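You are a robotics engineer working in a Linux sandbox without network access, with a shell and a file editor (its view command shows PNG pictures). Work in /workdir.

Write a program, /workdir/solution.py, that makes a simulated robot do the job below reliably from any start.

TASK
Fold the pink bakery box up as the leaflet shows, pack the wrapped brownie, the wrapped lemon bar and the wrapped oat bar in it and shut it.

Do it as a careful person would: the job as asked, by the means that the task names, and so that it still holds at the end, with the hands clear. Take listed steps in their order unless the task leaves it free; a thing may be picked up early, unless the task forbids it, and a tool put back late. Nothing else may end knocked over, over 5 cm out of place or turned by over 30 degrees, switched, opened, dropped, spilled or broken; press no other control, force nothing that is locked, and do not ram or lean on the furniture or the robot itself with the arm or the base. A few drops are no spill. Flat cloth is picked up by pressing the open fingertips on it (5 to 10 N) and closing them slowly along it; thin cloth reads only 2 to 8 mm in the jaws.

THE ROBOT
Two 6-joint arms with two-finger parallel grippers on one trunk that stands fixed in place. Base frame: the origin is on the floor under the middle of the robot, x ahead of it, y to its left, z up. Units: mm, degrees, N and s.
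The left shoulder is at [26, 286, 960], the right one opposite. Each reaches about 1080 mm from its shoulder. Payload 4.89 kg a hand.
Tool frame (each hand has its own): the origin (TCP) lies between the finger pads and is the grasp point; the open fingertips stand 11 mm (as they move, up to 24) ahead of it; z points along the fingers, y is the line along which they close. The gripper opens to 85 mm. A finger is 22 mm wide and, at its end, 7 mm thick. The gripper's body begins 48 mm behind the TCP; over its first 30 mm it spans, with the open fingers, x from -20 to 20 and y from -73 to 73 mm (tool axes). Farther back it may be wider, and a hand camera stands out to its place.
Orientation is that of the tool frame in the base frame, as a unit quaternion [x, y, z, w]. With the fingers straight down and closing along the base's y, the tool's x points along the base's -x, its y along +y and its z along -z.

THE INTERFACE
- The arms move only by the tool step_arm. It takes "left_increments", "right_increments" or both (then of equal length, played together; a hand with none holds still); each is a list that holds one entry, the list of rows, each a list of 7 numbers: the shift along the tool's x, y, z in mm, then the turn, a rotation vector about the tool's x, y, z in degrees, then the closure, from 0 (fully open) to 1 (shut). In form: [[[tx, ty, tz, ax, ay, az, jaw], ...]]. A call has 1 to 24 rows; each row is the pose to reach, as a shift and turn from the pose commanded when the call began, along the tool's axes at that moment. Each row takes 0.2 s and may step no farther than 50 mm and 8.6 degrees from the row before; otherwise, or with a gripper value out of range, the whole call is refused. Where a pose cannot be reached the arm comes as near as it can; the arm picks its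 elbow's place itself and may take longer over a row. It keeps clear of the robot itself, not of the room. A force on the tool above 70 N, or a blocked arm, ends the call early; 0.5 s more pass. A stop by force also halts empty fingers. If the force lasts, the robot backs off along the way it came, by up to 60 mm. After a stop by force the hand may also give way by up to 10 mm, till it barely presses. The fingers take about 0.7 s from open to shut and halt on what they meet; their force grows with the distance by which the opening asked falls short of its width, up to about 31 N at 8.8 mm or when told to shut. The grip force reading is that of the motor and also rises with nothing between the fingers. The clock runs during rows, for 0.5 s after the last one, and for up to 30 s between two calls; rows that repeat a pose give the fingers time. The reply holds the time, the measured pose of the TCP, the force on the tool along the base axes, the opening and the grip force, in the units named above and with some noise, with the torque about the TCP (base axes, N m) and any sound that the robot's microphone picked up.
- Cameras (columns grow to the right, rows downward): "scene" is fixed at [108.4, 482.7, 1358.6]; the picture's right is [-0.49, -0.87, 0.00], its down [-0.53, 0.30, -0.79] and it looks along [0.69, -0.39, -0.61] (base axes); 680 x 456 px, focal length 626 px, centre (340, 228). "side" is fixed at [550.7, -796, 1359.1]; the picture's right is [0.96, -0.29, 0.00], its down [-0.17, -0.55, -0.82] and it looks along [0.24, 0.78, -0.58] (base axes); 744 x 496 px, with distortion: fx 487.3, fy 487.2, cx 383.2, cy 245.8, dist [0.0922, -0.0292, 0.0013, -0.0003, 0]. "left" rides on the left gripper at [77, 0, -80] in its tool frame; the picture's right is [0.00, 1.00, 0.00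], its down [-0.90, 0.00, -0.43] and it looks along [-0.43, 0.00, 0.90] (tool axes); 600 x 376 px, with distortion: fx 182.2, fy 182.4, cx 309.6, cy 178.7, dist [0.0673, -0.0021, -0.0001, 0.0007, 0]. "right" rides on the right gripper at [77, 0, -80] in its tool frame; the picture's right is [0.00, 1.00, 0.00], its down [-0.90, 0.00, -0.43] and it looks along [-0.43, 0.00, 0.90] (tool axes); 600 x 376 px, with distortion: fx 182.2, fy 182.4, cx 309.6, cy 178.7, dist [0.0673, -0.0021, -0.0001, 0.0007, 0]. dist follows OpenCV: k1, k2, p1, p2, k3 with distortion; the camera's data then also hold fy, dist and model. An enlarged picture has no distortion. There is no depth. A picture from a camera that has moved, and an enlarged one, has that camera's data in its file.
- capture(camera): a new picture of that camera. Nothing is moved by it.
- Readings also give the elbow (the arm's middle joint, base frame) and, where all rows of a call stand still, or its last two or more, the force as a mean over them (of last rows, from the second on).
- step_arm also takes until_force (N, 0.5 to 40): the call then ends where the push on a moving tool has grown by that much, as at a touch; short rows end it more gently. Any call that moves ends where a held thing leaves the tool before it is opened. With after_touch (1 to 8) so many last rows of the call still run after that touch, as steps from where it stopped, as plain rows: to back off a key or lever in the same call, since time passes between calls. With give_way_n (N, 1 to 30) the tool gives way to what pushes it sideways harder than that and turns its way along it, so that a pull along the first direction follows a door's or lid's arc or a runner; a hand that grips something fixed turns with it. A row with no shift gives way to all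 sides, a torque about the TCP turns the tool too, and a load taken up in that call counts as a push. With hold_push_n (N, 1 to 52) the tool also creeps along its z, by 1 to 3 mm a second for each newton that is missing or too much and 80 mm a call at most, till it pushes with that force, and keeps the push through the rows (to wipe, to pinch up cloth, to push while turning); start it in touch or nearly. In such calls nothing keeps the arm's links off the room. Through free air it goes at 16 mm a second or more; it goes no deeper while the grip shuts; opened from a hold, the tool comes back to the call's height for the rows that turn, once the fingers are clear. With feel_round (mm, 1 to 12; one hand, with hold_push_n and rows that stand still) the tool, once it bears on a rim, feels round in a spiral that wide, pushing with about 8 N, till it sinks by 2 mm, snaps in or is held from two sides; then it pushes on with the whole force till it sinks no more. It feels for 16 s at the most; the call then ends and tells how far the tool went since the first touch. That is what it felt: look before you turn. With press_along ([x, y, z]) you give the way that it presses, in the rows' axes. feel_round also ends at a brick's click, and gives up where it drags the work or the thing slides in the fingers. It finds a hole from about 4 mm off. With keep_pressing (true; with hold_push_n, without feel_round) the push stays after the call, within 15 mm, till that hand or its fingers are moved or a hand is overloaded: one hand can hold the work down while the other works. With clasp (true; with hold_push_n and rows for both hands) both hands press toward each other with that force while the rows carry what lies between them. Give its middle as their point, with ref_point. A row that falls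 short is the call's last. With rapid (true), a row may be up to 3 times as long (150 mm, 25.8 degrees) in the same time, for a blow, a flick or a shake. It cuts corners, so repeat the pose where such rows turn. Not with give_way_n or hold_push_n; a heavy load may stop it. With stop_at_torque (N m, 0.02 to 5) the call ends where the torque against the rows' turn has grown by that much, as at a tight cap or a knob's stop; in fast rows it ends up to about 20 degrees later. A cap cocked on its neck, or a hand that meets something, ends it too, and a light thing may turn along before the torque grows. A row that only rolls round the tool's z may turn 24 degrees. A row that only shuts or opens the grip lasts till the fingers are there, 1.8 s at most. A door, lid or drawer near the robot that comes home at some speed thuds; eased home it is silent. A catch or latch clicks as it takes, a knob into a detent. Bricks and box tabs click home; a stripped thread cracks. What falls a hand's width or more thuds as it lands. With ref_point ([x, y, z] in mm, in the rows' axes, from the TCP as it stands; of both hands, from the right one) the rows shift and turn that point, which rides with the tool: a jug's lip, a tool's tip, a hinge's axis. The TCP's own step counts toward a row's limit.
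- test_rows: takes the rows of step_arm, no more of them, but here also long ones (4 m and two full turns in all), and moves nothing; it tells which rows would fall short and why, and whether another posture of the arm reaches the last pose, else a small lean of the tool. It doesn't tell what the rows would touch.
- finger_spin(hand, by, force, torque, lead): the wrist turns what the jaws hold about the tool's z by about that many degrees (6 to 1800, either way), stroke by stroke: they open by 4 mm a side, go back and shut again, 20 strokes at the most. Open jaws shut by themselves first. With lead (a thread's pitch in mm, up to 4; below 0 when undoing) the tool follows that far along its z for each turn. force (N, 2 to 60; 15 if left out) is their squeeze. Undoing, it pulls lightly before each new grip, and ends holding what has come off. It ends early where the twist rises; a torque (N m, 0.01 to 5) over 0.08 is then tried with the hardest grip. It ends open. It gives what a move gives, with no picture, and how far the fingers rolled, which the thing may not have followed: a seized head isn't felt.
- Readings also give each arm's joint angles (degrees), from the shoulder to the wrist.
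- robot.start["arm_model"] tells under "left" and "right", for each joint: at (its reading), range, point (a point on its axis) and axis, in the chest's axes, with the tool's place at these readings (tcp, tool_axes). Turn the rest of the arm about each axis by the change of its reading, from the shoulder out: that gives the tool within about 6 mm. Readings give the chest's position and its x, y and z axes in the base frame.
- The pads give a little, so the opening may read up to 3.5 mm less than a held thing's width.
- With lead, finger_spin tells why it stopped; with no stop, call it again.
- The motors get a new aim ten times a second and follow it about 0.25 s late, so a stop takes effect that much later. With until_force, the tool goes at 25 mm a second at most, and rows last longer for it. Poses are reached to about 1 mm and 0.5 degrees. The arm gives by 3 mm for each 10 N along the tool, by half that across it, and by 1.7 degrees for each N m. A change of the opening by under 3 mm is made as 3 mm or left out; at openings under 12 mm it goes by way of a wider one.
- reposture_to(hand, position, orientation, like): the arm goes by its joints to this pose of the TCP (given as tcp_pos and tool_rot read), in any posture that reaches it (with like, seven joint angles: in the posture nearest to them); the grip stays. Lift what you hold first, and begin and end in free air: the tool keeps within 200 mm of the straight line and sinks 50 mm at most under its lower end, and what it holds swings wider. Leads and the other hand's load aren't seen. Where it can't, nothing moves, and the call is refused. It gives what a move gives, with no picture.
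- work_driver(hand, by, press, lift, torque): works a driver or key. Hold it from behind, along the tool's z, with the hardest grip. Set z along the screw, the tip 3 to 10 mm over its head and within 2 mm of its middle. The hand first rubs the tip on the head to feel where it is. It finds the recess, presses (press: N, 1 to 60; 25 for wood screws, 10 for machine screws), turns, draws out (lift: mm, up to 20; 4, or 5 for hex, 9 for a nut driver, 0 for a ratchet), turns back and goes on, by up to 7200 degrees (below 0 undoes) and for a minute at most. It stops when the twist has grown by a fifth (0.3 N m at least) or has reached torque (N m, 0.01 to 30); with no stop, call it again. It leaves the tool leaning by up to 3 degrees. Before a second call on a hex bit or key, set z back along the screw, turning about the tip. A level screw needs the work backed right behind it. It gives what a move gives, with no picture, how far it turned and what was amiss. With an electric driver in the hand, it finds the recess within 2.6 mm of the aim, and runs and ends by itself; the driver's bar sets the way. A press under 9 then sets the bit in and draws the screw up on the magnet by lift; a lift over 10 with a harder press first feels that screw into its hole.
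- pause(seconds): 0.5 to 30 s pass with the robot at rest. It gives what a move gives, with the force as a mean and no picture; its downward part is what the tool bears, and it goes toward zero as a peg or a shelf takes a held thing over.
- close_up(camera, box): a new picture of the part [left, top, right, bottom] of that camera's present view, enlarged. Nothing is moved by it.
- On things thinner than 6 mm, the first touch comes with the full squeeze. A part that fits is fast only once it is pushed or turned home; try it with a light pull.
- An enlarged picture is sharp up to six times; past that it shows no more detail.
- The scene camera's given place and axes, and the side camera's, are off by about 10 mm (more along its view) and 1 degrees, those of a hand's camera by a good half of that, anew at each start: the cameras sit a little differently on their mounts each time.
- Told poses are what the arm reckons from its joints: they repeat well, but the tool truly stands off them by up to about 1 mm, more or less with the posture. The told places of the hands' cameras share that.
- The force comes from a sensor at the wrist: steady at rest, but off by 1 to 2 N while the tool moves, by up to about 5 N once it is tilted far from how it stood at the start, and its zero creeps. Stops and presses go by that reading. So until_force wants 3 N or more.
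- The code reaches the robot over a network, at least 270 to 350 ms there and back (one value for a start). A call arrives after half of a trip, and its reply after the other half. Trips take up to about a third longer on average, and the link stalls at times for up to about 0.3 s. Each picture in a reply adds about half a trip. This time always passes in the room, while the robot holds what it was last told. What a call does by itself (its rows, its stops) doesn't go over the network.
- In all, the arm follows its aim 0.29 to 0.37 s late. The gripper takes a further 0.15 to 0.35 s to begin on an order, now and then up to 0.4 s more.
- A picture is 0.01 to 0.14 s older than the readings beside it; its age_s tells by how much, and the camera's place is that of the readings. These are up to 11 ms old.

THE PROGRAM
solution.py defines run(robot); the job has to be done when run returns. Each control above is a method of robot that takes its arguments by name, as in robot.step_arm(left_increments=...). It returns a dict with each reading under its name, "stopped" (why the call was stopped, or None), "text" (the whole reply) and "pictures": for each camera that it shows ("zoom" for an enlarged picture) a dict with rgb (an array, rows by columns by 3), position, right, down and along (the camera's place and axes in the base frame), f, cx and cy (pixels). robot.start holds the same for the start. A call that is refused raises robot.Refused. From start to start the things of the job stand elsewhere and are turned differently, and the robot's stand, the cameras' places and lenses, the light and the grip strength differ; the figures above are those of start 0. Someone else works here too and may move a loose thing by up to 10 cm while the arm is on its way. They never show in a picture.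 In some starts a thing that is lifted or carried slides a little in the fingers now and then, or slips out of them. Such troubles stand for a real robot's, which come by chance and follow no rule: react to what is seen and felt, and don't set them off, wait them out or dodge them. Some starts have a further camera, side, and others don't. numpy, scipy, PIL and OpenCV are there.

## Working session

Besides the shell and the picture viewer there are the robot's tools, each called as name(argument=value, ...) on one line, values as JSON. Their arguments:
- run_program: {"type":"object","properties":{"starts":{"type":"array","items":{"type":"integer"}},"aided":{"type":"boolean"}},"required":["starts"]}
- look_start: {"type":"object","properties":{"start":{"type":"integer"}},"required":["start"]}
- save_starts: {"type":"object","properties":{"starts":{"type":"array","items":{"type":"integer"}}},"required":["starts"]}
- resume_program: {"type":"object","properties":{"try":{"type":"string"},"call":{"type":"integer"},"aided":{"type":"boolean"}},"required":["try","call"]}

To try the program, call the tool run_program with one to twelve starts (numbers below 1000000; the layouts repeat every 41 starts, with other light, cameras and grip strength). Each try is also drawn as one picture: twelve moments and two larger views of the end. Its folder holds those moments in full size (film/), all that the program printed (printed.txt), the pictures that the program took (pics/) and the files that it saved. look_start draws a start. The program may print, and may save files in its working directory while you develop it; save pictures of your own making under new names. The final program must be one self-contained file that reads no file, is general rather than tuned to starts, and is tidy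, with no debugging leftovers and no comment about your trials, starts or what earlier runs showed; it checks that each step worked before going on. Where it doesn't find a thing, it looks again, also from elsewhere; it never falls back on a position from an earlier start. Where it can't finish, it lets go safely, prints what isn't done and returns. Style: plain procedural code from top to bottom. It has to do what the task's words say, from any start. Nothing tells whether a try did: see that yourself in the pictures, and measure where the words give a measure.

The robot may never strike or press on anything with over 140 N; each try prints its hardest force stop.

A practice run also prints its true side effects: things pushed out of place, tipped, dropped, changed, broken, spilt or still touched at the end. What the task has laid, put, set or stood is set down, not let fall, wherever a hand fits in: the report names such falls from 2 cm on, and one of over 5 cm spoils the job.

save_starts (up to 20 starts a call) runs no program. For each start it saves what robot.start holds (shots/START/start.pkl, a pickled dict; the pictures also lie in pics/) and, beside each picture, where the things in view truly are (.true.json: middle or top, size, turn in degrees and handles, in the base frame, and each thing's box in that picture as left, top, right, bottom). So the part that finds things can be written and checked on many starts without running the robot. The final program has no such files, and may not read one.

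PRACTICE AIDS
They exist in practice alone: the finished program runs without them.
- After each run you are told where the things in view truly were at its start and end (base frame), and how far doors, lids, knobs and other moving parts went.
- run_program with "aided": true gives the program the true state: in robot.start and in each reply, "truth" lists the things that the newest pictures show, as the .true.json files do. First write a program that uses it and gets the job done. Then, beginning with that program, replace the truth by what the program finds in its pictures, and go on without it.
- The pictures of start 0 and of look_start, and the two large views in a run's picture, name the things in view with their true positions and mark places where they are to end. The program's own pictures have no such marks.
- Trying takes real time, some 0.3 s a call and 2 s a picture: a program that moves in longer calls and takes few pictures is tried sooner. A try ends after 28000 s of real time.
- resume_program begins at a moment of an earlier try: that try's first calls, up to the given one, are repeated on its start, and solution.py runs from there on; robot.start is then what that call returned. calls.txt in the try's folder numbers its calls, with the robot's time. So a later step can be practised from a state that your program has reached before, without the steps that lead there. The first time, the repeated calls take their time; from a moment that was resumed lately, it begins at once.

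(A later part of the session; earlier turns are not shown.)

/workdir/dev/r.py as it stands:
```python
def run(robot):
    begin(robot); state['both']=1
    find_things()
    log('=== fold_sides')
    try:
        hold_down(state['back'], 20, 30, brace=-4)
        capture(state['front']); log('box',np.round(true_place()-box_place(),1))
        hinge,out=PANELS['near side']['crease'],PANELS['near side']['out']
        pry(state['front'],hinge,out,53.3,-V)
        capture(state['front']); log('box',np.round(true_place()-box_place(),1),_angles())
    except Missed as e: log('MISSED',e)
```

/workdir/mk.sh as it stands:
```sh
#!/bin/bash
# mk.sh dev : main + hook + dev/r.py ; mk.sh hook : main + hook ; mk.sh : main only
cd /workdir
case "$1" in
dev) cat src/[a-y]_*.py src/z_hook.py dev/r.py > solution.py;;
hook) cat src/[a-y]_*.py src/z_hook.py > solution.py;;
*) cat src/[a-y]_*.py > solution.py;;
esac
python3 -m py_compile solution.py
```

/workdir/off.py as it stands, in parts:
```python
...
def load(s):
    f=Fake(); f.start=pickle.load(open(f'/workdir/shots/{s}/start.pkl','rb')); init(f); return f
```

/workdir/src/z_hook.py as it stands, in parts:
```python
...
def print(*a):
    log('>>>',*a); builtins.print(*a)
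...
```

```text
truly, at the start (base frame, mm): pink bakery box middle [743.0, -79.0, 741.0], turned 12.0 degrees; wrapped brownie middle [747.0, -396.0, 749.0], turned -3.0 degrees; pink bakery box inside top [743.0, -78.0, 743.0], turned 12.0 degrees; wrapped lemon bar middle [904.0, -330.0, 749.0], turned -84.0 degrees; wrapped oat bar middle [813.0, 405.0, 749.0], turned -46.0 degrees; pink bakery box left lid wing middle [591.0, 118.0, 741.0], turned to 0.0 degrees (shut 90.0, open 0.0); pink bakery box lid flap middle [676.0, 238.0, 741.0], turned to 0.0 degrees (shut 90.0, open 0.0); pink bakery box lid middle [697.0, 137.0, 741.0], turned to 0.0 degrees (shut 90.0, open 0.0); pink bakery box left back ear middle [605.0, 6.0, 741.0], turned to 0.0 degrees (shut 90.0, open 0.0); pink bakery box back wall middle [720.0, 32.0, 741.0], turned to -0.0 degrees (shut 90.0, open 0.0); pink bakery box left front ear middle [651.0, -214.0, 741.0], turned to -0.0 degrees (shut 90.0, open 0.0); pink bakery box inner wall middle [779.0, -248.0, 741.0], turned to -0.0 degrees (shut 90.0, open 0.0); pink bakery box right lid wing middle [802.0, 163.0, 741.0], turned to 0.0 degrees (shut 90.0, open 0.0); pink bakery box wall top middle [773.0, -219.0, 741.0], turned to -0.0 degrees (shut 90.0, open 0.0); pink bakery box left side middle [628.0, -104.0, 741.0], turned to 0.0 degrees (shut 90.0, open 0.0); pink bakery box front wall middle [767.0, -190.0, 741.0], turned to -0.0 degrees (shut 90.0, open 0.0)
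truly, at the end (base frame, mm): pink bakery box middle [679.0, -108.0, 741.0], turned 0.0 degrees; wrapped brownie middle [625.0, -109.0, 752.0], turned 90.0 degrees; pink bakery box inside top [679.0, -106.0, 743.0], turned 0.0 degrees; wrapped lemon bar middle [737.0, -108.0, 752.0], turned 90.0 degrees; wrapped oat bar middle [681.0, -113.0, 752.0], turned -91.0 degrees; pink bakery box lid middle [679.0, -101.0, 791.0], turned to 94.5 degrees (shut 90.0, open 0.0); pink bakery box back wall middle [679.0, -20.0, 768.0], turned to 87.8 degrees (shut 90.0, open 0.0); pink bakery box right back ear middle [742.0, -25.0, 768.0], turned to 89.5 degrees (shut 90.0, open 0.0); pink bakery box left back ear middle [617.0, -24.0, 768.0], turned to 89.5 degrees (shut 90.0, open 0.0); pink bakery box right lid wing middle [764.0, -104.0, 771.0], turned to 95.8 degrees (shut 90.0, open 0.0); pink bakery box right side middle [771.0, -108.0, 768.0], turned to 89.7 degrees (shut 90.0, open 0.0); pink bakery box left lid wing middle [594.0, -103.0, 771.0], turned to 95.7 degrees (shut 90.0, open 0.0); pink bakery box left side middle [587.0, -107.0, 768.0], turned to 89.7 degrees (shut 90.0, open 0.0); pink bakery box wall top middle [679.0, -191.0, 794.0], turned to 92.9 degrees (shut 90.0, open 0.0); pink bakery box lid flap middle [679.0, -183.0, 766.0], turned to 85.3 degrees (shut 90.0, open 0.0); pink bakery box inner wall middle [679.0, -188.0, 768.0], turned to 86.3 degrees (shut 90.0, open 0.0)
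truly, parts that move: pink bakery box left lid wing turns from 90 (shut) to 0 (open) degrees: 0 at the start, 0 to 160.8 on the way, 95.7 at the end; pink bakery box lid flap turns from 90 (shut) to 0 (open) degrees: 0 at the start, 0 to 103.8 on the way, 85.3 at the end; pink bakery box lid turns from 90 (shut) to 0 (open) degrees: 0 at the start, -1.8 to 94.5 on the way, 94.5 at the end; pink bakery box left back ear turns from 90 (shut) to 0 (open) degrees: 0 at the start, -25.2 to 147 on the way, 89.5 at the end; pink bakery box back wall turns from 90 (shut) to 0 (open) degrees: -0 at the start, -1.5 to 90.5 on the way, 87.8 at the end; pink bakery box left front ear turns from 90 (shut) to 0 (open) degrees: -0 at the start, -25.2 to 144.1 on the way, 89.6 at the end; pink bakery box inner wall turns from 90 (shut) to 0 (open) degrees: -0 at the start, -0 to 121.5 on the way, 86.3 at the end; pink bakery box right lid wing turns from 90 (shut) to 0 (open) degrees: 0 at the start, 0 to 161 on the way, 95.8 at the end
The box is folded, packed and shut.

start 250: the program ran to its end; ended at 989 s after 354 calls; force stops 0; side effects: none; picture: runs/060_start250/film.png
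truly, at the start (base frame, mm): pink bakery box middle [789.0, -56.0, 741.0], turned -9.0 degrees; wrapped brownie middle [665.0, -305.0, 749.0], turned 13.0 degrees; pink bakery box inside top [789.0, -54.0, 743.0], turned -9.0 degrees; wrapped lemon bar middle [805.0, -415.0, 749.0], turned -99.0 degrees; wrapped oat bar middle [856.0, 369.0, 749.0], turned -151.0 degrees; pink bakery box left lid wing middle [719.0, 183.0, 741.0], turned to 0.0 degrees (shut 90.0, open 0.0); pink bakery box left back ear middle [691.0, 74.0, 741.0], turned to 0.0 degrees (shut 90.0, open 0.0); pink bakery box lid middle [825.0, 163.0, 741.0], turned to 0.0 degrees (shut 90.0, open 0.0); pink bakery box back wall middle [807.0, 56.0, 741.0], turned to -0.0 degrees (shut 90.0, open 0.0); pink bakery box left side middle [672.0, -37.0, 741.0], turned to 0.0 degrees (shut 90.0, open 0.0); pink bakery box lid flap middle [842.0, 265.0, 741.0], turned to 0.0 degrees (shut 90.0, open 0.0); pink bakery box inner wall middle [761.0, -226.0, 741.0], turned to -0.0 degrees (shut 90.0, open 0.0); pink bakery box right lid wing middle [932.0, 148.0, 741.0], turned to 0.0 degrees (shut 90.0, open 0.0); pink bakery box wall top middle [766.0, -197.0, 741.0], turned to -0.0 degrees (shut 90.0, open 0.0); pink bakery box right back ear middle [924.0, 36.0, 741.0], turned to 0.0 degrees (shut 90.0, open 0.0); pink bakery box left front ear middle [654.0, -148.0, 741.0], turned to -0.0 degrees (shut 90.0, open 0.0)
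truly, at the end (base frame, mm): pink bakery box middle [704.0, -107.0, 741.0], turned -2.0 degrees; wrapped brownie middle [648.0, -104.0, 752.0], turned 88.0 degrees; pink bakery box inside top [704.0, -105.0, 743.0], turned -2.0 degrees; wrapped lemon bar middle [761.0, -108.0, 752.0], turned -92.0 degrees; wrapped oat bar middle [704.0, -109.0, 752.0], turned 88.0 degrees; pink bakery box lid middle [704.0, -100.0, 791.0], turned to 94.4 degrees (shut 90.0, open 0.0); pink bakery box back wall middle [707.0, -19.0, 768.0], turned to 88.0 degrees (shut 90.0, open 0.0); pink bakery box right back ear middle [769.0, -26.0, 768.0], turned to 89.5 degrees (shut 90.0, open 0.0); pink bakery box right lid wing middle [789.0, -105.0, 771.0], turned to 95.4 degrees (shut 90.0, open 0.0); pink bakery box wall top middle [701.0, -190.0, 794.0], turned to 92.9 degrees (shut 90.0, open 0.0); pink bakery box right side middle [796.0, -110.0, 768.0], turned to 89.6 degrees (shut 90.0, open 0.0); pink bakery box left back ear middle [645.0, -21.0, 768.0], turned to 89.5 degrees (shut 90.0, open 0.0); pink bakery box left lid wing middle [619.0, -100.0, 770.0], turned to 94.1 degrees (shut 90.0, open 0.0); pink bakery box left side middle [612.0, -104.0, 768.0], turned to 89.6 degrees (shut 90.0, open 0.0); pink bakery box lid flap middle [702.0, -182.0, 766.0], turned to 85.4 degrees (shut 90.0, open 0.0); pink bakery box inner wall middle [701.0, -187.0, 768.0], turned to 86.4 degrees (shut 90.0, open 0.0)
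truly, parts that move: pink bakery box left lid wing turns from 90 (shut) to 0 (open) degrees: 0 at the start, 0 to 158 on the way, 94.1 at the end; pink bakery box left back ear turns from 90 (shut) to 0 (open) degrees: 0 at the start, -25.6 to 146 on the way, 89.5 at the end; pink bakery box lid turns from 90 (shut) to 0 (open) degrees: 0 at the start, -0.9 to 94.4 on the way, 94.4 at the end; pink bakery box back wall turns from 90 (shut) to 0 (open) degrees: -0 at the start, -0.7 to 90.5 on the way, 88 at the end; pink bakery box left side turns from 90 (shut) to 0 (open) degrees: 0 at the start, 0 to 145.4 on the way, 89.6 at the end; pink bakery box lid flap turns from 90 (shut) to 0 (open) degrees: 0 at the start, 0 to 103.9 on the way, 85.4 at the end; pink bakery box inner wall turns from 90 (shut) to 0 (open) degrees: -0 at the start, -0 to 121.3 on the way, 86.4 at the end; pink bakery box right lid wing turns from 90 (shut) to 0 (open) degrees: 0 at the start, 0 to 160.2 on the way, 95.4 at the end
The box is folded, packed and shut.

start 251: the program ran to its end; ended at 986 s after 356 calls; force stops 0; side effects: none; picture: runs/060_start251/film.png
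truly, at the start (base frame, mm): pink bakery box middle [776.0, -44.0, 741.0], turned 17.0 degrees; wrapped brownie middle [829.0, -517.0, 749.0], turned 20.0 degrees; pink bakery box inside top [775.0, -42.0, 743.0], turned 17.0 degrees; wrapped lemon bar middle [631.0, -361.0, 749.0], turned -68.0 degrees; wrapped oat bar middle [714.0, 414.0, 749.0], turned 140.0 degrees; pink bakery box left lid wing middle [607.0, 139.0, 741.0], turned to 0.0 degrees (shut 90.0, open 0.0); pink bakery box left back ear middle [630.0, 29.0, 741.0], turned to 0.0 degrees (shut 90.0, open 0.0); pink bakery box lid flap middle [680.0, 267.0, 741.0], turned to 0.0 degrees (shut 90.0, open 0.0); pink bakery box lid middle [711.0, 168.0, 741.0], turned to 0.0 degrees (shut 90.0, open 0.0); pink bakery box left front ear middle [696.0, -186.0, 741.0], turned to -0.0 degrees (shut 90.0, open 0.0); pink bakery box back wall middle [742.0, 64.0, 741.0], turned to -0.0 degrees (shut 90.0, open 0.0); pink bakery box left side middle [663.0, -79.0, 741.0], turned to 0.0 degrees (shut 90.0, open 0.0); pink bakery box right lid wing middle [812.0, 203.0, 741.0], turned to 0.0 degrees (shut 90.0, open 0.0); pink bakery box inner wall middle [826.0, -209.0, 741.0], turned to -0.0 degrees (shut 90.0, open 0.0); pink bakery box wall top middle [818.0, -181.0, 741.0], turned to -0.0 degrees (shut 90.0, open 0.0); pink bakery box front wall middle [809.0, -152.0, 741.0], turned to -0.0 degrees (shut 90.0, open 0.0)
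truly, at the end (base frame, mm): pink bakery box middle [709.0, -103.0, 741.0], turned -1.0 degrees; wrapped brownie middle [766.0, -104.0, 752.0], turned 88.0 degrees; pink bakery box inside top [709.0, -101.0, 743.0], turned -1.0 degrees; wrapped lemon bar middle [654.0, -98.0, 752.0], turned 88.0 degrees; wrapped oat bar middle [710.0, -100.0, 752.0], turned 88.0 degrees; pink bakery box lid middle [709.0, -96.0, 792.0], turned to 93.8 degrees (shut 90.0, open 0.0); pink bakery box back wall middle [711.0, -15.0, 768.0], turned to 87.7 degrees (shut 90.0, open 0.0); pink bakery box right back ear middle [773.0, -21.0, 768.0], turned to 89.5 degrees (shut 90.0, open 0.0); pink bakery box left back ear middle [649.0, -18.0, 768.0], turned to 89.5 degrees (shut 90.0, open 0.0); pink bakery box right lid wing middle [794.0, -101.0, 772.0], turned to 94.5 degrees (shut 90.0, open 0.0); pink bakery box right side middle [801.0, -105.0, 768.0], turned to 89.6 degrees (shut 90.0, open 0.0); pink bakery box left lid wing middle [624.0, -97.0, 772.0], turned to 94.9 degrees (shut 90.0, open 0.0); pink bakery box left side middle [617.0, -101.0, 768.0], turned to 89.7 degrees (shut 90.0, open 0.0); pink bakery box wall top middle [707.0, -186.0, 794.0], turned to 93.2 degrees (shut 90.0, open 0.0); pink bakery box lid flap middle [707.0, -178.0, 768.0], turned to 86.0 degrees (shut 90.0, open 0.0); pink bakery box inner wall middle [707.0, -183.0, 768.0], turned to 86.1 degrees (shut 90.0, open 0.0)
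truly, parts that move: pink bakery box left lid wing turns from 90 (shut) to 0 (open) degrees: 0 at the start, 0 to 160.4 on the way, 94.9 at the end; pink bakery box left back ear turns from 90 (shut) to 0 (open) degrees: 0 at the start, -27.9 to 146.1 on the way, 89.5 at the end; pink bakery box lid flap turns from 90 (shut) to 0 (open) degrees: 0 at the start, 0 to 101.4 on the way, 86 at the end; pink bakery box lid turns from 90 (shut) to 0 (open) degrees: 0 at the start, -0.9 to 93.8 on the way, 93.8 at the end; pink bakery box left front ear turns from 90 (shut) to 0 (open) degrees: -0 at the start, -27.9 to 145.5 on the way, 89.6 at the end; pink bakery box back wall turns from 90 (shut) to 0 (open) degrees: -0 at the start, -0.8 to 90.5 on the way, 87.7 at the end; pink bakery box left side turns from 90 (shut) to 0 (open) degrees: 0 at the start, 0 to 146.7 on the way, 89.7 at the end; pink bakery box right lid wing turns from 90 (shut) to 0 (open) degrees: 0 at the start, 0 to 159.8 on the way, 94.5 at the end
The box is folded, packed and shut.

start 252: the program ran to its end; ended at 1013 s after 386 calls; force stops 0; side effects: none; picture: runs/060_start252/film.png
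truly, at the start (base frame, mm): pink bakery box middle [693.0, -51.0, 741.0], turned 17.0 degrees; wrapped brownie middle [650.0, -352.0, 749.0], turned 96.0 degrees; pink bakery box inside top [693.0, -49.0, 743.0], turned 17.0 degrees; wrapped lemon bar middle [859.0, -368.0, 749.0], turned -178.0 degrees; wrapped oat bar middle [823.0, 374.0, 749.0], turned 159.0 degrees; pink bakery box lid middle [629.0, 161.0, 741.0], turned to -0.0 degrees (shut 90.0, open 0.0); pink bakery box inner wall middle [743.0, -216.0, 741.0], turned to -0.0 degrees (shut 90.0, open 0.0); pink bakery box back wall middle [660.0, 57.0, 741.0], turned to -0.0 degrees (shut 90.0, open 0.0); pink bakery box left lid wing middle [525.0, 133.0, 741.0], turned to 0.0 degrees (shut 90.0, open 0.0); pink bakery box right lid wing middle [731.0, 195.0, 741.0], turned to 0.0 degrees (shut 90.0, open 0.0); pink bakery box wall top middle [734.0, -188.0, 741.0], turned to -0.0 degrees (shut 90.0, open 0.0); pink bakery box lid flap middle [600.0, 260.0, 741.0], turned to 0.0 degrees (shut 90.0, open 0.0); pink bakery box left front ear middle [613.0, -193.0, 741.0], turned to -0.0 degrees (shut 90.0, open 0.0); pink bakery box front wall middle [726.0, -160.0, 741.0], turned to -0.0 degrees (shut 90.0, open 0.0); pink bakery box left back ear middle [548.0, 23.0, 741.0], turned to 0.0 degrees (shut 90.0, open 0.0); pink bakery box right back ear middle [774.0, 91.0, 741.0], turned to 0.0 degrees (shut 90.0, open 0.0)
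truly, at the end (base frame, mm): pink bakery box middle [705.0, -102.0, 741.0], turned 0.0 degrees; wrapped brownie middle [763.0, -102.0, 752.0], turned -91.0 degrees; pink bakery box inside top [705.0, -100.0, 743.0], turned 0.0 degrees; wrapped lemon bar middle [650.0, -99.0, 752.0], turned -90.0 degrees; wrapped oat bar middle [707.0, -104.0, 752.0], turned 90.0 degrees; pink bakery box lid middle [705.0, -94.0, 792.0], turned to 94.2 degrees (shut 90.0, open 0.0); pink bakery box back wall middle [705.0, -14.0, 768.0], turned to 87.8 degrees (shut 90.0, open 0.0); pink bakery box right back ear middle [767.0, -18.0, 768.0], turned to 89.5 degrees (shut 90.0, open 0.0); pink bakery box right lid wing middle [791.0, -97.0, 771.0], turned to 94.5 degrees (shut 90.0, open 0.0); pink bakery box wall top middle [705.0, -185.0, 794.0], turned to 90.7 degrees (shut 90.0, open 0.0); pink bakery box right side middle [797.0, -101.0, 768.0], turned to 89.6 degrees (shut 90.0, open 0.0); pink bakery box left back ear middle [643.0, -18.0, 768.0], turned to 89.5 degrees (shut 90.0, open 0.0); pink bakery box left lid wing middle [620.0, -97.0, 771.0], turned to 94.3 degrees (shut 90.0, open 0.0); pink bakery box left side middle [614.0, -102.0, 768.0], turned to 89.6 degrees (shut 90.0, open 0.0); pink bakery box lid flap middle [705.0, -177.0, 767.0], turned to 85.5 degrees (shut 90.0, open 0.0); pink bakery box inner wall middle [705.0, -181.0, 768.0], turned to 88.6 degrees (shut 90.0, open 0.0)
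truly, parts that move: pink bakery box lid turns from 90 (shut) to 0 (open) degrees: -0 at the start, -1 to 94.2 on the way, 94.2 at the end; pink bakery box inner wall turns from 90 (shut) to 0 (open) degrees: -0 at the start, -0 to 120.4 on the way, 88.6 at the end; pink bakery box back wall turns from 90 (shut) to 0 (open) degrees: -0 at the start, -1.5 to 90.5 on the way, 87.8 at the end; pink bakery box left lid wing turns from 90 (shut) to 0 (open) degrees: 0 at the start, 0 to 159.4 on the way, 94.3 at the end; pink bakery box right lid wing turns from 90 (shut) to 0 (open) degrees: 0 at the start, 0 to 159.8 on the way, 94.5 at the end; pink bakery box wall top turns from 90 (shut) to 0 (open) degrees: -0 at the start, -0 to 95.1 on the way, 90.7 at the end; pink bakery box lid flap turns from 90 (shut) to 0 (open) degrees: 0 at the start, 0 to 100.5 on the way, 85.5 at the end; pink bakery box left front ear turns from 90 (shut) to 0 (open) degrees: -0 at the start, -27.9 to 145.8 on the way, 89.6 at the end
The box is folded, packed and shut.
```

View /workdir/runs/060_start246/film.png

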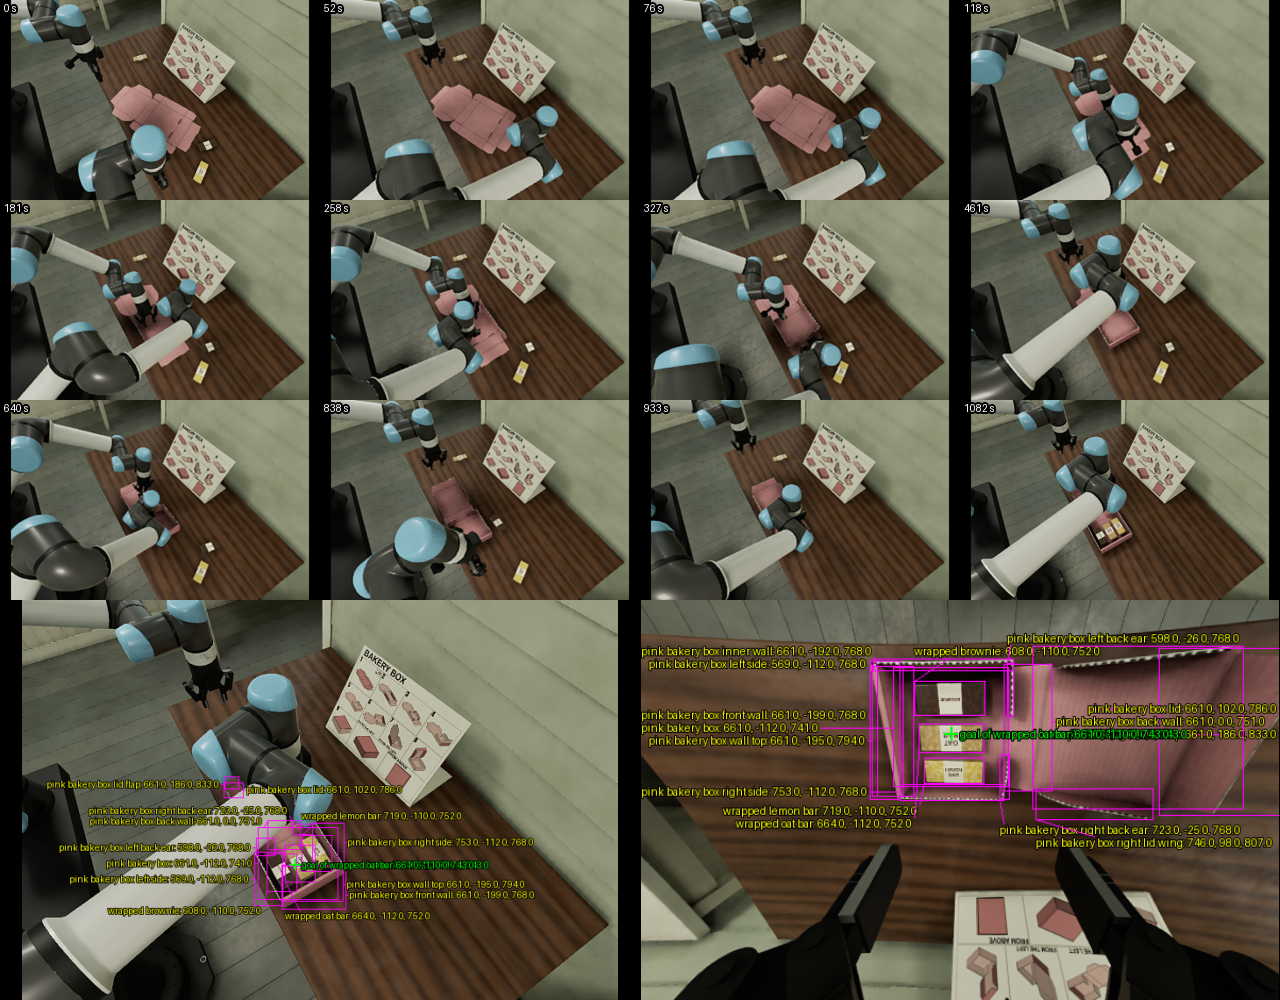

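```bash
cd /workdir && cp solution.py good_060.py && tail -n 75 runs/060_start246/calls.txt | awk '{printf "%s:%s:%s  ", $1,$2,substr($4,1,4)}'; echo; cat mkr.py
```

```text
327:915.0:paus  328:916.3:paus  329:917.7:paus  330:919.1:paus  331:921.5:step  332:921.8:capt  333:924.1:step  334:928.1:step  335:932.8:step  336:933.1:capt  337:937.1:step  338:939.5:step  339:941.1:step  340:945.1:step  341:945.4:capt  342:950.1:step  343:952.7:step  344:957.9:step  345:961.5:step  346:965.3:step  347:965.8:capt  348:968.7:step  349:969.1:capt  350:972.4:step  351:974.9:step  352:976.6:step  353:978.5:step  354:980.6:step  355:982.0:paus  356:983.3:paus  357:984.6:paus  358:986.0:paus  359:988.4:step  360:988.8:capt  361:991.2:step  362:995.5:step  363:1001.3:step  364:1003.5:step  365:1003.8:capt  366:1007.8:step  367:1010.0:step  368:1011.6:step  369:1016.1:step  370:1016.4:capt  371:1020.1:step  372:1022.1:step  373:1024.1:step  374:1027.5:step  375:1028.9:step  376:1029.3:capt  377:1032.8:step  378:1034.8:step  379:1036.8:step  380:1039.8:step  381:1040.2:capt  382:1044.0:step  383:1046.0:step  384:1048.0:step  385:1051.4:step  386:1052.6:step  387:1052.9:capt  388:1056.4:step  389:1058.4:step  390:1060.4:step  391:1063.5:step  392:1064.7:step  393:1065.0:capt  394:1068.7:step  395:1070.7:step  396:1072.7:step  397:1076.1:step  398:1077.3:step  399:1077.7:capt  400:1080.2:step  401:1082.1:step  
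# mkr.py try call 'code'  -> dev/r.py
import pickle,sys,numpy as np
tr,call,code=sys.argv[1:4]
k,s=pickle.load(open(f'runs/{tr}/st{call}.pkl','rb'))
st=pickle.load(open('shots/3/start.pkl','rb'))
body='\n'.join('    '+l for l in code.split('\n'))
open('dev/r.py','w').write(f'''
def run(robot):
    robot.start.setdefault('arm_model',{st['arm_model']!r})
    begin(robot); _truth(robot.start)
    k,s=pickle.loads({pickle.dumps((k,s))!r})
    known.update(k); state.update(s)
{body}
''')
```

```bash
cd /workdir && cat > solution.py <<'E'
def run(robot):
    print(robot.start['text'])
E
```

```text
(no output)
```

resume_program(try="060_start246", call=373)

```text
start 246: the program ran to its end; ended at 1024 s after 0 calls; force stops 0; side effects: none; picture: runs/061_start246/film.png
truly, at the start (base frame, mm): pink bakery box middle [765.0, -92.0, 741.0], turned 25.0 degrees; wrapped brownie middle [887.0, -337.0, 749.0], turned 168.0 degrees; pink bakery box inside top [764.0, -91.0, 743.0], turned 25.0 degrees; wrapped lemon bar middle [777.0, -425.0, 749.0], turned 30.0 degrees; wrapped oat bar middle [877.0, 420.0, 749.0], turned -9.0 degrees; pink bakery box left lid wing middle [571.0, 65.0, 741.0], turned to 0.0 degrees (shut 90.0, open 0.0); pink bakery box left front ear middle [706.0, -244.0, 741.0], turned to -0.0 degrees (shut 90.0, open 0.0); pink bakery box lid flap middle [626.0, 202.0, 741.0], turned to 0.0 degrees (shut 90.0, open 0.0); pink bakery box lid middle [670.0, 108.0, 741.0], turned to 0.0 degrees (shut 90.0, open 0.0); pink bakery box left side middle [658.0, -142.0, 741.0], turned to 0.0 degrees (shut 90.0, open 0.0); pink bakery box left back ear middle [610.0, -41.0, 741.0], turned to 0.0 degrees (shut 90.0, open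 0.0); pink bakery box back wall middle [716.0, 10.0, 741.0], turned to -0.0 degrees (shut 90.0, open 0.0); pink bakery box right lid wing middle [766.0, 157.0, 741.0], turned to 0.0 degrees (shut 90.0, open 0.0); pink bakery box wall top middle [826.0, -222.0, 741.0], turned to -0.0 degrees (shut 90.0, open 0.0); pink bakery box inner wall middle [838.0, -248.0, 741.0], turned to -0.0 degrees (shut 90.0, open 0.0); pink bakery box front wall middle [813.0, -195.0, 741.0], turned to -0.0 degrees (shut 90.0, open 0.0)
truly, at the end (base frame, mm): pink bakery box middle [661.0, -112.0, 741.0], turned 0.0 degrees; wrapped brownie middle [608.0, -110.0, 752.0], turned -89.0 degrees; pink bakery box inside top [661.0, -110.0, 743.0], turned 0.0 degrees; wrapped lemon bar middle [719.0, -110.0, 752.0], turned 90.0 degrees; wrapped oat bar middle [664.0, -112.0, 752.0], turned -90.0 degrees; pink bakery box right lid wing middle [746.0, 98.0, 807.0], turned to 93.3 degrees (shut 90.0, open 0.0); pink bakery box left lid wing middle [575.0, 98.0, 807.0], turned to 94.9 degrees (shut 90.0, open 0.0); pink bakery box lid middle [661.0, 102.0, 786.0], turned to -0.9 degrees (shut 90.0, open 0.0); pink bakery box lid flap middle [661.0, 186.0, 833.0], turned to 50.1 degrees (shut 90.0, open 0.0); pink bakery box right back ear middle [723.0, -25.0, 768.0], turned to 83.7 degrees (shut 90.0, open 0.0); pink bakery box left back ear middle [598.0, -26.0, 768.0], turned to 84.4 degrees (shut 90.0, open 0.0); pink bakery box back wall middle [661.0, 0.0, 751.0], turned to 19.9 degrees (shut 90.0, open 0.0); pink bakery box wall top middle [661.0, -195.0, 794.0], turned to 91.2 degrees (shut 90.0, open 0.0); pink bakery box right side middle [753.0, -112.0, 768.0], turned to 89.5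 degrees (shut 90.0, open 0.0); pink bakery box inner wall middle [661.0, -192.0, 768.0], turned to 88.0 degrees (shut 90.0, open 0.0); pink bakery box left side middle [569.0, -112.0, 768.0], turned to 89.5 degrees (shut 90.0, open 0.0)
truly, parts that move: pink bakery box left lid wing turns from 90 (shut) to 0 (open) degrees: 0 at the start, 0 to 159.3 on the way, 94.9 at the end; pink bakery box left front ear turns from 90 (shut) to 0 (open) degrees: -0 at the start, -27.9 to 146.5 on the way, 89.6 at the end; pink bakery box lid flap turns from 90 (shut) to 0 (open) degrees: 0 at the start, 0 to 101.2 on the way, 50.1 at the end; pink bakery box lid turns from 90 (shut) to 0 (open) degrees: 0 at the start, -1 to 0.3 on the way, -0.9 at the end; pink bakery box left side turns from 90 (shut) to 0 (open) degrees: 0 at the start, 0 to 146.3 on the way, 89.5 at the end; pink bakery box left back ear turns from 90 (shut) to 0 (open) degrees: 0 at the start, -27.9 to 145.3 on the way, 84.4 at the end; pink bakery box back wall turns from 90 (shut) to 0 (open) degrees: -0 at the start, -1.5 to 83.3 on the way, 19.9 at the end; pink bakery box right lid wing turns from 90 (shut) to 0 (open) degrees: 0 at the start, 0 to 156.7 on the way, 93.3 at the end
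time: 1024.1
left_tcp_pos: [662.3, 28.3, 972.9]
left_tool_rot: [0.7, 0.712, -0.038, 0.045]
left_contact_force: [-0.4, 49.1, -2.0]
left_mean force: [-0.32, 48.99, -2.0]
left_torque: [-4.35, 0.08, 0.39]
left_finger_gap: 44.7
left_grasp_force: 0.0
left_joint angles: [20.2, 30.3, 0.0, 77.2, 110.5, 83.9, -68.7]
left_elbow: [258.9, 339.0, 1326.9]
right_tcp_pos: [685.3, -76.1, 1003.2]
right_tool_rot: [-0.006, 0.999, 0.04, 0.001]
right_contact_force: [2.0, -48.5, 1.6]
right_mean force: [2.03, -48.8, 1.75]
right_torque: [3.04, 0.17, 0.49]
right_finger_gap: 81.9
right_grasp_force: 0.1
right_joint angles: [16.5, 29.5, 0.0, 73.6, 104.5, 85.6, 15.8]
right_elbow: [258.0, -354.2, 1329.9]
right joints allow a turn about the tool's z of: [150.0, -80.0]
chest position: [0.0, 0.2, 959.8]
chest axes: [[1.0, 0.0, 0.0], [0.0, 1.0, 0.0], [0.0, 0.0, 1.0]]
```

```bash
cd /workdir && ./mk.sh && cat mock.py && cat src/e_fold.py
```

```text
import glob,pickle,sys,numpy as np
src=''.join(open(f).read() for f in sorted(glob.glob('src/[a-y]_*.py')))
exec(src)
class Mock:
    class Refused(Exception): pass
    def __init__(s):
        s.start=pickle.load(open('shots/14/start.pkl','rb')); s.t=0; s.n=0
        s.p={h:(vec(*s.start[h+'_tcp_pos']),Rotation.from_quat(s.start[h+'_tool_rot']).as_matrix(),85.) for h in HANDS}
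    def rep(s,stop=None):
        r={'time':s.t,'stopped':stop,'text':stop or ''}
        for h in HANDS:
            r[h+'_tcp_pos']=s.p[h][0]; r[h+'_tool_rot']=Rotation.from_matrix(s.p[h][1]).as_quat(); r[h+'_finger_gap']=max(3,s.p[h][2]); r[h+"_contact_force"]=FORCE; r[h+"_grasp_force"]=3
        return r
    def pause(s,seconds): s.t+=seconds+.4; return s.rep()
    def step_arm(s,**k):
        s.n+=1
        for h in HANDS:
            if h+'_increments' in k:
                rows=np.array(k[h+'_increments'][0]); assert len(rows)<=24
                d=np.diff(np.vstack([np.zeros(7),rows]),axis=0); assert np.linalg.norm(d[:,:3],axis=1).max()<=50
                R=Rotation.from_rotvec(np.vstack([np.zeros(3),rows[:,3:6]]),degrees=True)
                assert np.degrees((R[:-1].inv()*R[1:]).magnitude()).max()<=8.6
                p,T,g=s.p[h]; r=rows[len(rows)*2//3] if 'until_force' in k and TOUCH[0] else rows[-1]
                s.p[h]=(p+T@r[:3],T@Rotation.from_rotvec(r[3:6],degrees=True).as_matrix(),85*(1-r[6])); n=len(rows)
        s.t+=n*.2+.9
        return s.rep('touch as was asked' if 'until_force' in k and TOUCH[0] else None)
TOUCH=[True]; FORCE=[0,0,0]
def pry(*a,**k): pass
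def look(*a): pass
for m in (1,-1):
    rb=Mock(); begin(rb); state['mirror']=m; state['back'],state['front']=HANDS[::m]; known.update(zip(PLACE,work_place()))
    def hover_over(bar,hand): travel({hand:bar_grip(bar,0,85,40)})
    def is_brownie(*a): return False
    def holds_bar(*a): return True
    def capture(*a): pass
    def search_crease(*a): pass
    state['bars']=[vec(700,450,20),vec(700,-450,50),vec(800,-400,100)]
    for f in (fold_sides,fold_ears,fold_front,stand_back_wall,fold_wings,fold_flap,lambda:pack_bar(33),spread_bars,lambda:nudge_box(-50*U),shut_lid):
        t,n=rb.t,rb.n; TOUCH[0]=f.__name__ not in('<lambda>','spread_bars')
        f(); travel({state['front']: view(state['front'],50, 0, 250), state['back']: aside(state['back'], 470)})
        print(f.__name__,round(rb.t-t),rb.n-n,end='; ')
    print()
# ---------------------------------------------------------------- folding

def arc(hinge, out, radius, angle):
    """A point on the outer face of a panel that is raised by this angle."""
    cos, sin, _ = bearing(angle)
    return hinge + (out * cos + Z * sin) * radius + (out * sin - Z * cos) * 1.5


def behind(hinge, out, length, angle):
    """Where a fingertip must be for its pad to push a raised panel on."""
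    overlap = np.interp(angle, (20, 30, 50, 84), (10, 15, 15, 10))
    if angle < 84:
        tip = arc(hinge, out, length, angle) + lean(out, 6) * overlap
    else:
        tip = arc(hinge, out, length - overlap, angle)
    return np.maximum(tip, (-np.inf, -np.inf, 2.5))


def pad_pose(tip, out, camera_side, gap=45):
    """The outer finger's tip at this point, its pad facing the crease."""
    return pose(tip, lean(out, 6), camera_side, gap, -out)


def pry(hand, hinge, out, length, camera_side, load=6, end=50):
    """Feel for a flat panel's edge, press a pad on it and lift it, so that it stays ajar."""
    at = lambda tip: pad_pose(tip, out, camera_side)
    edge = hinge + out * length - 1.5 * Z
    travel({hand: at(edge + 8 * out + 8 * Z)})
    move({hand: [at(edge + 8 * out - 4.5 * Z)]}, mm=1.5, until_force=3.5)
    table = tip_of(hand)[2]
    if table > 4.2:
        raise Missed('a finger came down on the card')
    for sink in (2.9, 3.6, 4.3, 5):
        floor = (table - sink) * Z
        move({hand: [at(edge + 8 * out + floor)]}, mm=6)
        if move({hand: [at(edge - 9 * out + floor)]}, mm=1.2, until_force=7):
            felt = hinge + (table - 2.4) * Z + out * ((tip_of(hand) - edge) @ out + 22.5)
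            path = [at(arc(felt, out, length - load, a)) for a in np.arange(0, end + 1, 2.5)]
            move({hand: path[:1] * 3}, mm=2.5)
            if force_on(hand) @ out > 1.4 * load and tip_of(hand)[2] < table + 1.3:
                move({hand: path + [at(arc(felt, out, length + 10, end))]}, mm=2.5)
                return
        move({hand: [at(edge + 8 * out + floor + 3 * Z), at(edge + 8 * out + 6 * Z)]}, mm=8)
    raise Missed("the card's edge was not felt")


def push_up(hand, name, camera_side, end):
    """Get a pad behind a panel and push it to this angle.  Gives the pad's pose for any angle."""
    hinge, out = PANELS[name]['crease'], PANELS[name]['out']
    length = ((PANELS[name]['rim'] - hinge) @ out).max()

    def at(angle, away=0, gap=None):
        return pad_pose(behind(hinge, out, length, angle) + out * away, out, camera_side,
                        gap or np.interp(angle, (60, 110), (45, 25)))

    if known[name] < 13:
        pry(hand, hinge, out, length, camera_side)
        move({hand: [shifted(at(18, 16), 45 * Z)]}, mm=20)
    else:
        travel({hand: shifted(at(18, 16), 45 * Z)})
    move({hand: [at(18, 16), at(18, 10)]}, mm=15)
    angles = [*np.arange(20, end - 10, 5), *np.arange(end - 10, end + 1, 2)]
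    move({hand: [at(angle) for angle in angles]}, mm=12)
    return at


def overfold(hand, name, camera_side, end, seconds):
    """Push a panel well past upright and hold it, so that it springs back to about upright."""
    at = push_up(hand, name, camera_side, end)
    known[name] = 82
    pause(seconds)
    clear = at(85, 20, 50)
    move({hand: [at(angle) for angle in np.arange(end, 85, -12)]
          + [clear, shifted(clear, 55 * Z)]}, mm=20)


def fold_sides():
    for side, s in SIDES.items():
        if known[f'{side} side'] < 72:
            hold_down(state['back'], -20 * s, 30, brace=min(0, 5.5 * s))
            overfold(state['front'], f'{side} side', -V, 154, 10)


def twist_ear(hand, name):
    """Take an ear between the fingers like a fork and twist it in about its crease."""
    hinge, out = PANELS[name]['crease'] + 31.5 * Z, PANELS[name]['out']
    s = np.sign(hinge[0])

    def at(angle, gap, shift=0):
        cos, sin, _ = bearing(angle)
        along = out * cos - s * U * sin
        return pose(hinge + 45 * along + shift, -Z, s * along, gap)

    travel({hand: at(0, 45, 9 * s * U)})
    move({hand: [at(0, 7, 9 * s * U)] * 4 + [at(a, 7) for a in np.linspace(0, 150, 21)]}, mm=7)
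    pause(4)
    move({hand: [at(a, 7) for a in np.linspace(150, 90, 9)] + [at(90, 0)] * 4})
    if gap_of(hand) < 1.2:
        raise Missed(f'the {name} was not between the fingers')
    known[name] = 87
    move({hand: [at(90, 24)] * 4 + [at(90, 24, 70 * Z)]}, mm=20)


def fold_ears():
    for end, holder, v in (('front', state['back'], 45), ('back', state['front'], -115)):
        ears = [f'{side} {end} ear' for side in SIDES if not known[f'{side} {end} ear']]
        if ears:
            hold_down(holder, 0, v)
        for name in ears:
            twist_ear(other(holder), name)


def raise_front_wall(hand):
    """Lift the front's three panels together, to break their creases."""
    hinge = PANELS['front wall']['crease']
    if known['front wall'] + known['wall top'] < 13:
        pry(hand, vec(0, -142, 1.5), -V, 54, -U, load=4, end=55)
    else:
        travel({hand: pad_pose(vec(0, -210, 75), -V, -U)})
    at = lambda angle, away=0: pad_pose(
        np.maximum(arc(hinge, -V, 105, angle) + lean(-V, 6) * 16 - away * V, (-999, -999, 3)),
        -V, -U)
    move({hand: [shifted(at(10, 16), 70 * Z), at(10, 16)]}, mm=20)
    move({hand: [at(angle) for angle in np.arange(10, 96, 5)]})
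    move({hand: [at(angle) for angle in np.arange(90, 34, -8)]
          + [at(35, 15), shifted(at(35, 15), 70 * Z)]}, mm=20)


def roll_front_wall(hand):
    """Stand the wall up with the inner finger's back, then roll the inner wall over and down."""
    hinge = PANELS['front wall']['crease']
    at = lambda tip, gap: pose(tip, -Z, -U, gap, -V)
    path = [arc(hinge, -V, 109.4, angle) - 14 * Z - 9 * V for angle in np.arange(35, 91, 5)]
    travel({hand: at(path[0] - 8 * V, 56)}, TABLE + 130)
    path = [at(tip, 56) for tip in path]
    for angle in np.arange(5, 181, 5):
        (cos, sin, _), (half_cos, half_sin, _) = bearing(angle), bearing(angle / 2)
        v = -86.6 + 6.7 * half_sin + 38 * sin - 1.5 * cos - 6 * max(0, cos)
        z = 54.5 + 6.7 * half_cos + 38 * cos + 1.5 * sin
        gap = v + 89 + np.interp(angle, (90, 125), (12, 0)) if angle > 90 else 56
        path.append(at(vec(0, v, z), gap))
    move({hand: path})


def flatten_front_wall(hand):
    """Pinch the rolled wall flat; draw the inner wall up while its tabs catch on the floor."""
    at = lambda z, gap: pose((0, -83.3, z), -Z, -U, gap)
    for _ in range(7):
        move({hand: [at(19, 0)] * 6}, mm=5)
        if gap_of(hand) < 10.8:
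            return
        if gap_of(hand) > 30:
            break
        move({hand: [at(29, 0)] * 3}, mm=2)
        move({hand: [at(29, gap_of(hand) + 4)] * 3 + [at(19, gap_of(hand) + 4)]}, mm=3)
    raise Missed('the inner wall did not come flat')


def lock_front_wall(front, back):
    """Keep the wall pinched and press its top down, till its two tabs click into the base."""
    astride = lambda gap, z=18: pose((-35, -83.3, z), lean(-U, 25), -U, gap)
    on_top = lambda z: pose((48, -82, z), lean(V, 10), V, 0)
    move({front: [(None, None, 15)] * 4 + [astride(15)]}, mm=5, deg=4)
    travel({back: on_top(70)})
    for force in (42, 48, 48, 48):
        move({front: [astride(0)] * 7})
        if not move({back: [on_top(48)]}, mm=2, until_force=5):
            raise Missed('the front wall is not up')
        press({back: [STILL] * 10}, force, keep_pressing=True)
        move({front: [astride(0, 11)] * 3}, mm=1.5)
        move({front: [astride(17, 14)] * 7})
        release([back])
        if state['clicks'] >= 2:
            break
        move({front: [astride(15)] * 4, back: [on_top(70)]})
    move({front: [astride(28)] * 3 + [shifted(astride(28), -70 * astride(28)[1][:, 2])]}, mm=20)


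def fold_front():
    front, back = state['front'], state['back']
    hold_down(back, 0, 20)
    if known['front wall'] < 75:
        raise_front_wall(front)
        roll_front_wall(front)
    else:
        travel({front: pose((0, -78, 70), -Z, -U, 45)})
        move({front: [pose((0, -78, 19), -Z, -U, 45)]}, mm=5)
    flatten_front_wall(front)
    known.update(dict.fromkeys(('front wall', 'wall top', 'inner wall'), 90))
    lock_front_wall(front, back)
    known.update(dict.fromkeys(('near side', 'far side'), 89))


def on_flap(lift, angle, gap, away=0, inward=0):
    """The fingers round the flap, with the lid lifted and the flap folded by these angles."""
    hinge, flap = PANELS['back wall']['crease'], PANELS['flap']['crease']
    folded = turn(U, lift + angle)
    tip = hinge + turn(U, lift) @ (flap - hinge) + folded @ (0, 22 + away, inward)
    return pose(tip, -folded @ V, -U, gap)


def take_flap(pushed, angle):
    """Push the flap up and pinch it at this angle; the other hand then holds the base down."""
    front, back = state['front'], state['back']
    hold_down(front, 0, 185)
    push_up(back, 'flap', -U, pushed)
    move({back: [on_flap(0, angle, gap, inward=gap / 2 - 3)
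                 for gap in np.linspace(state[back][2], 8, 5)] + [on_flap(0, angle, 0)] * 5}, mm=5)
    known['flap'] = 0.55 * pushed
    if gap_of(back) < 1.2:
        raise Missed('the flap was not between the fingers')
    pin(front, 0, 0)


def stand_back_wall():
    """Stand the back wall up with the lid, then lay both back to get at the lid's flaps."""
    back = state['back']
    take_flap(55, 55)
    path = [on_flap(lift, 55 - lift / 2, 0) for lift in np.arange(1, 89, 3)]
    move({back: path})
    state['stood'] = gap_of(back) > 1.2
    move({back: path[::-1]})
    pause(6)
    move({back: [on_flap(4, 45, 0), on_flap(8, 38, 0)] + [on_flap(8, 38, 30)] * 4
          + [on_flap(8, 38, 30, 50)]}, mm=20)
    known['back wall'] = 10


def fold_wings():
    wings = [f'{side} wing' for side in SIDES if known[f'{side} wing'] < 75]
    hold_down(state['front'], 0, 185, brace=-3)
    for name in wings:
        overfold(state['back'], name, V, 164, 8)


def fold_flap():
    """Fold the flap, then lift the lid by it.  The flap stays springy, to hold the lid shut."""
    back = state['back']
    take_flap(105, 90)
    with suppress(Missed):  # the last few degrees may lie too near the other arm
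        move({back: [on_flap(lift, 90 - 0.6 * lift, 0) for lift in np.arange(3, 79, 3)]})
    pause(2)
    move({back: [on_flap(lift, min(50, 90 - 0.6 * lift), 0) for lift in np.arange(74, 29, -4)]
          + [on_flap(30, 50, 60)] * 5 + [on_flap(30, 50, 60, 50)]}, mm=20)
    known['back wall'] = 25
```

```bash
cd /workdir && python3 - <<'E'
import pickle,numpy as np
s=pickle.load(open('shots/14/start.pkl','rb'))
m=s['arm_model']['left']
for k,v in m.items(): print(k,np.round(np.array(v,dtype=float),2).tolist())
print(s['chest position'], s['left_joint angles'])
E
```

```text
at [16.67, 23.3, 0.0, 81.11, 104.44, 89.98, 16.7]
range [[-170.0, 170.0], [-95.0, 112.0], [0.0, 0.0], [2.0, 164.0], [-66.0, 273.0], [-170.0, 170.0], [-175.0, 175.0]]
point [[60.0, 420.0, 0.0], [20.4, 287.8, 0.0], [20.4, 287.8, 0.0], [219.0, 365.1, 390.3], [582.7, 256.2, 292.8], [546.3, 134.5, 292.8], [642.1, 105.8, 192.9]]
axis [[0.0, 0.0, -1.0], [0.29, 0.96, 0.0], [0.0, 0.0, 0.0], [0.29, 0.96, 0.0], [-0.29, -0.96, 0.0], [0.96, -0.29, 0.0], [-0.0, 0.0, 1.0]]
slides [0.0, 0.0, 0.0, 0.0, 0.0, 0.0, 0.0]
tcp [642.2, 105.7, 50.8]
tool_axes [[-1.0, -0.0, -0.0], [-0.0, 1.0, -0.0], [0.0, -0.0, -1.0]]
[0.1, -0.1, 960.1] [16.7, 23.3, 0.0, 81.1, 104.4, 90.0, 16.7]
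```

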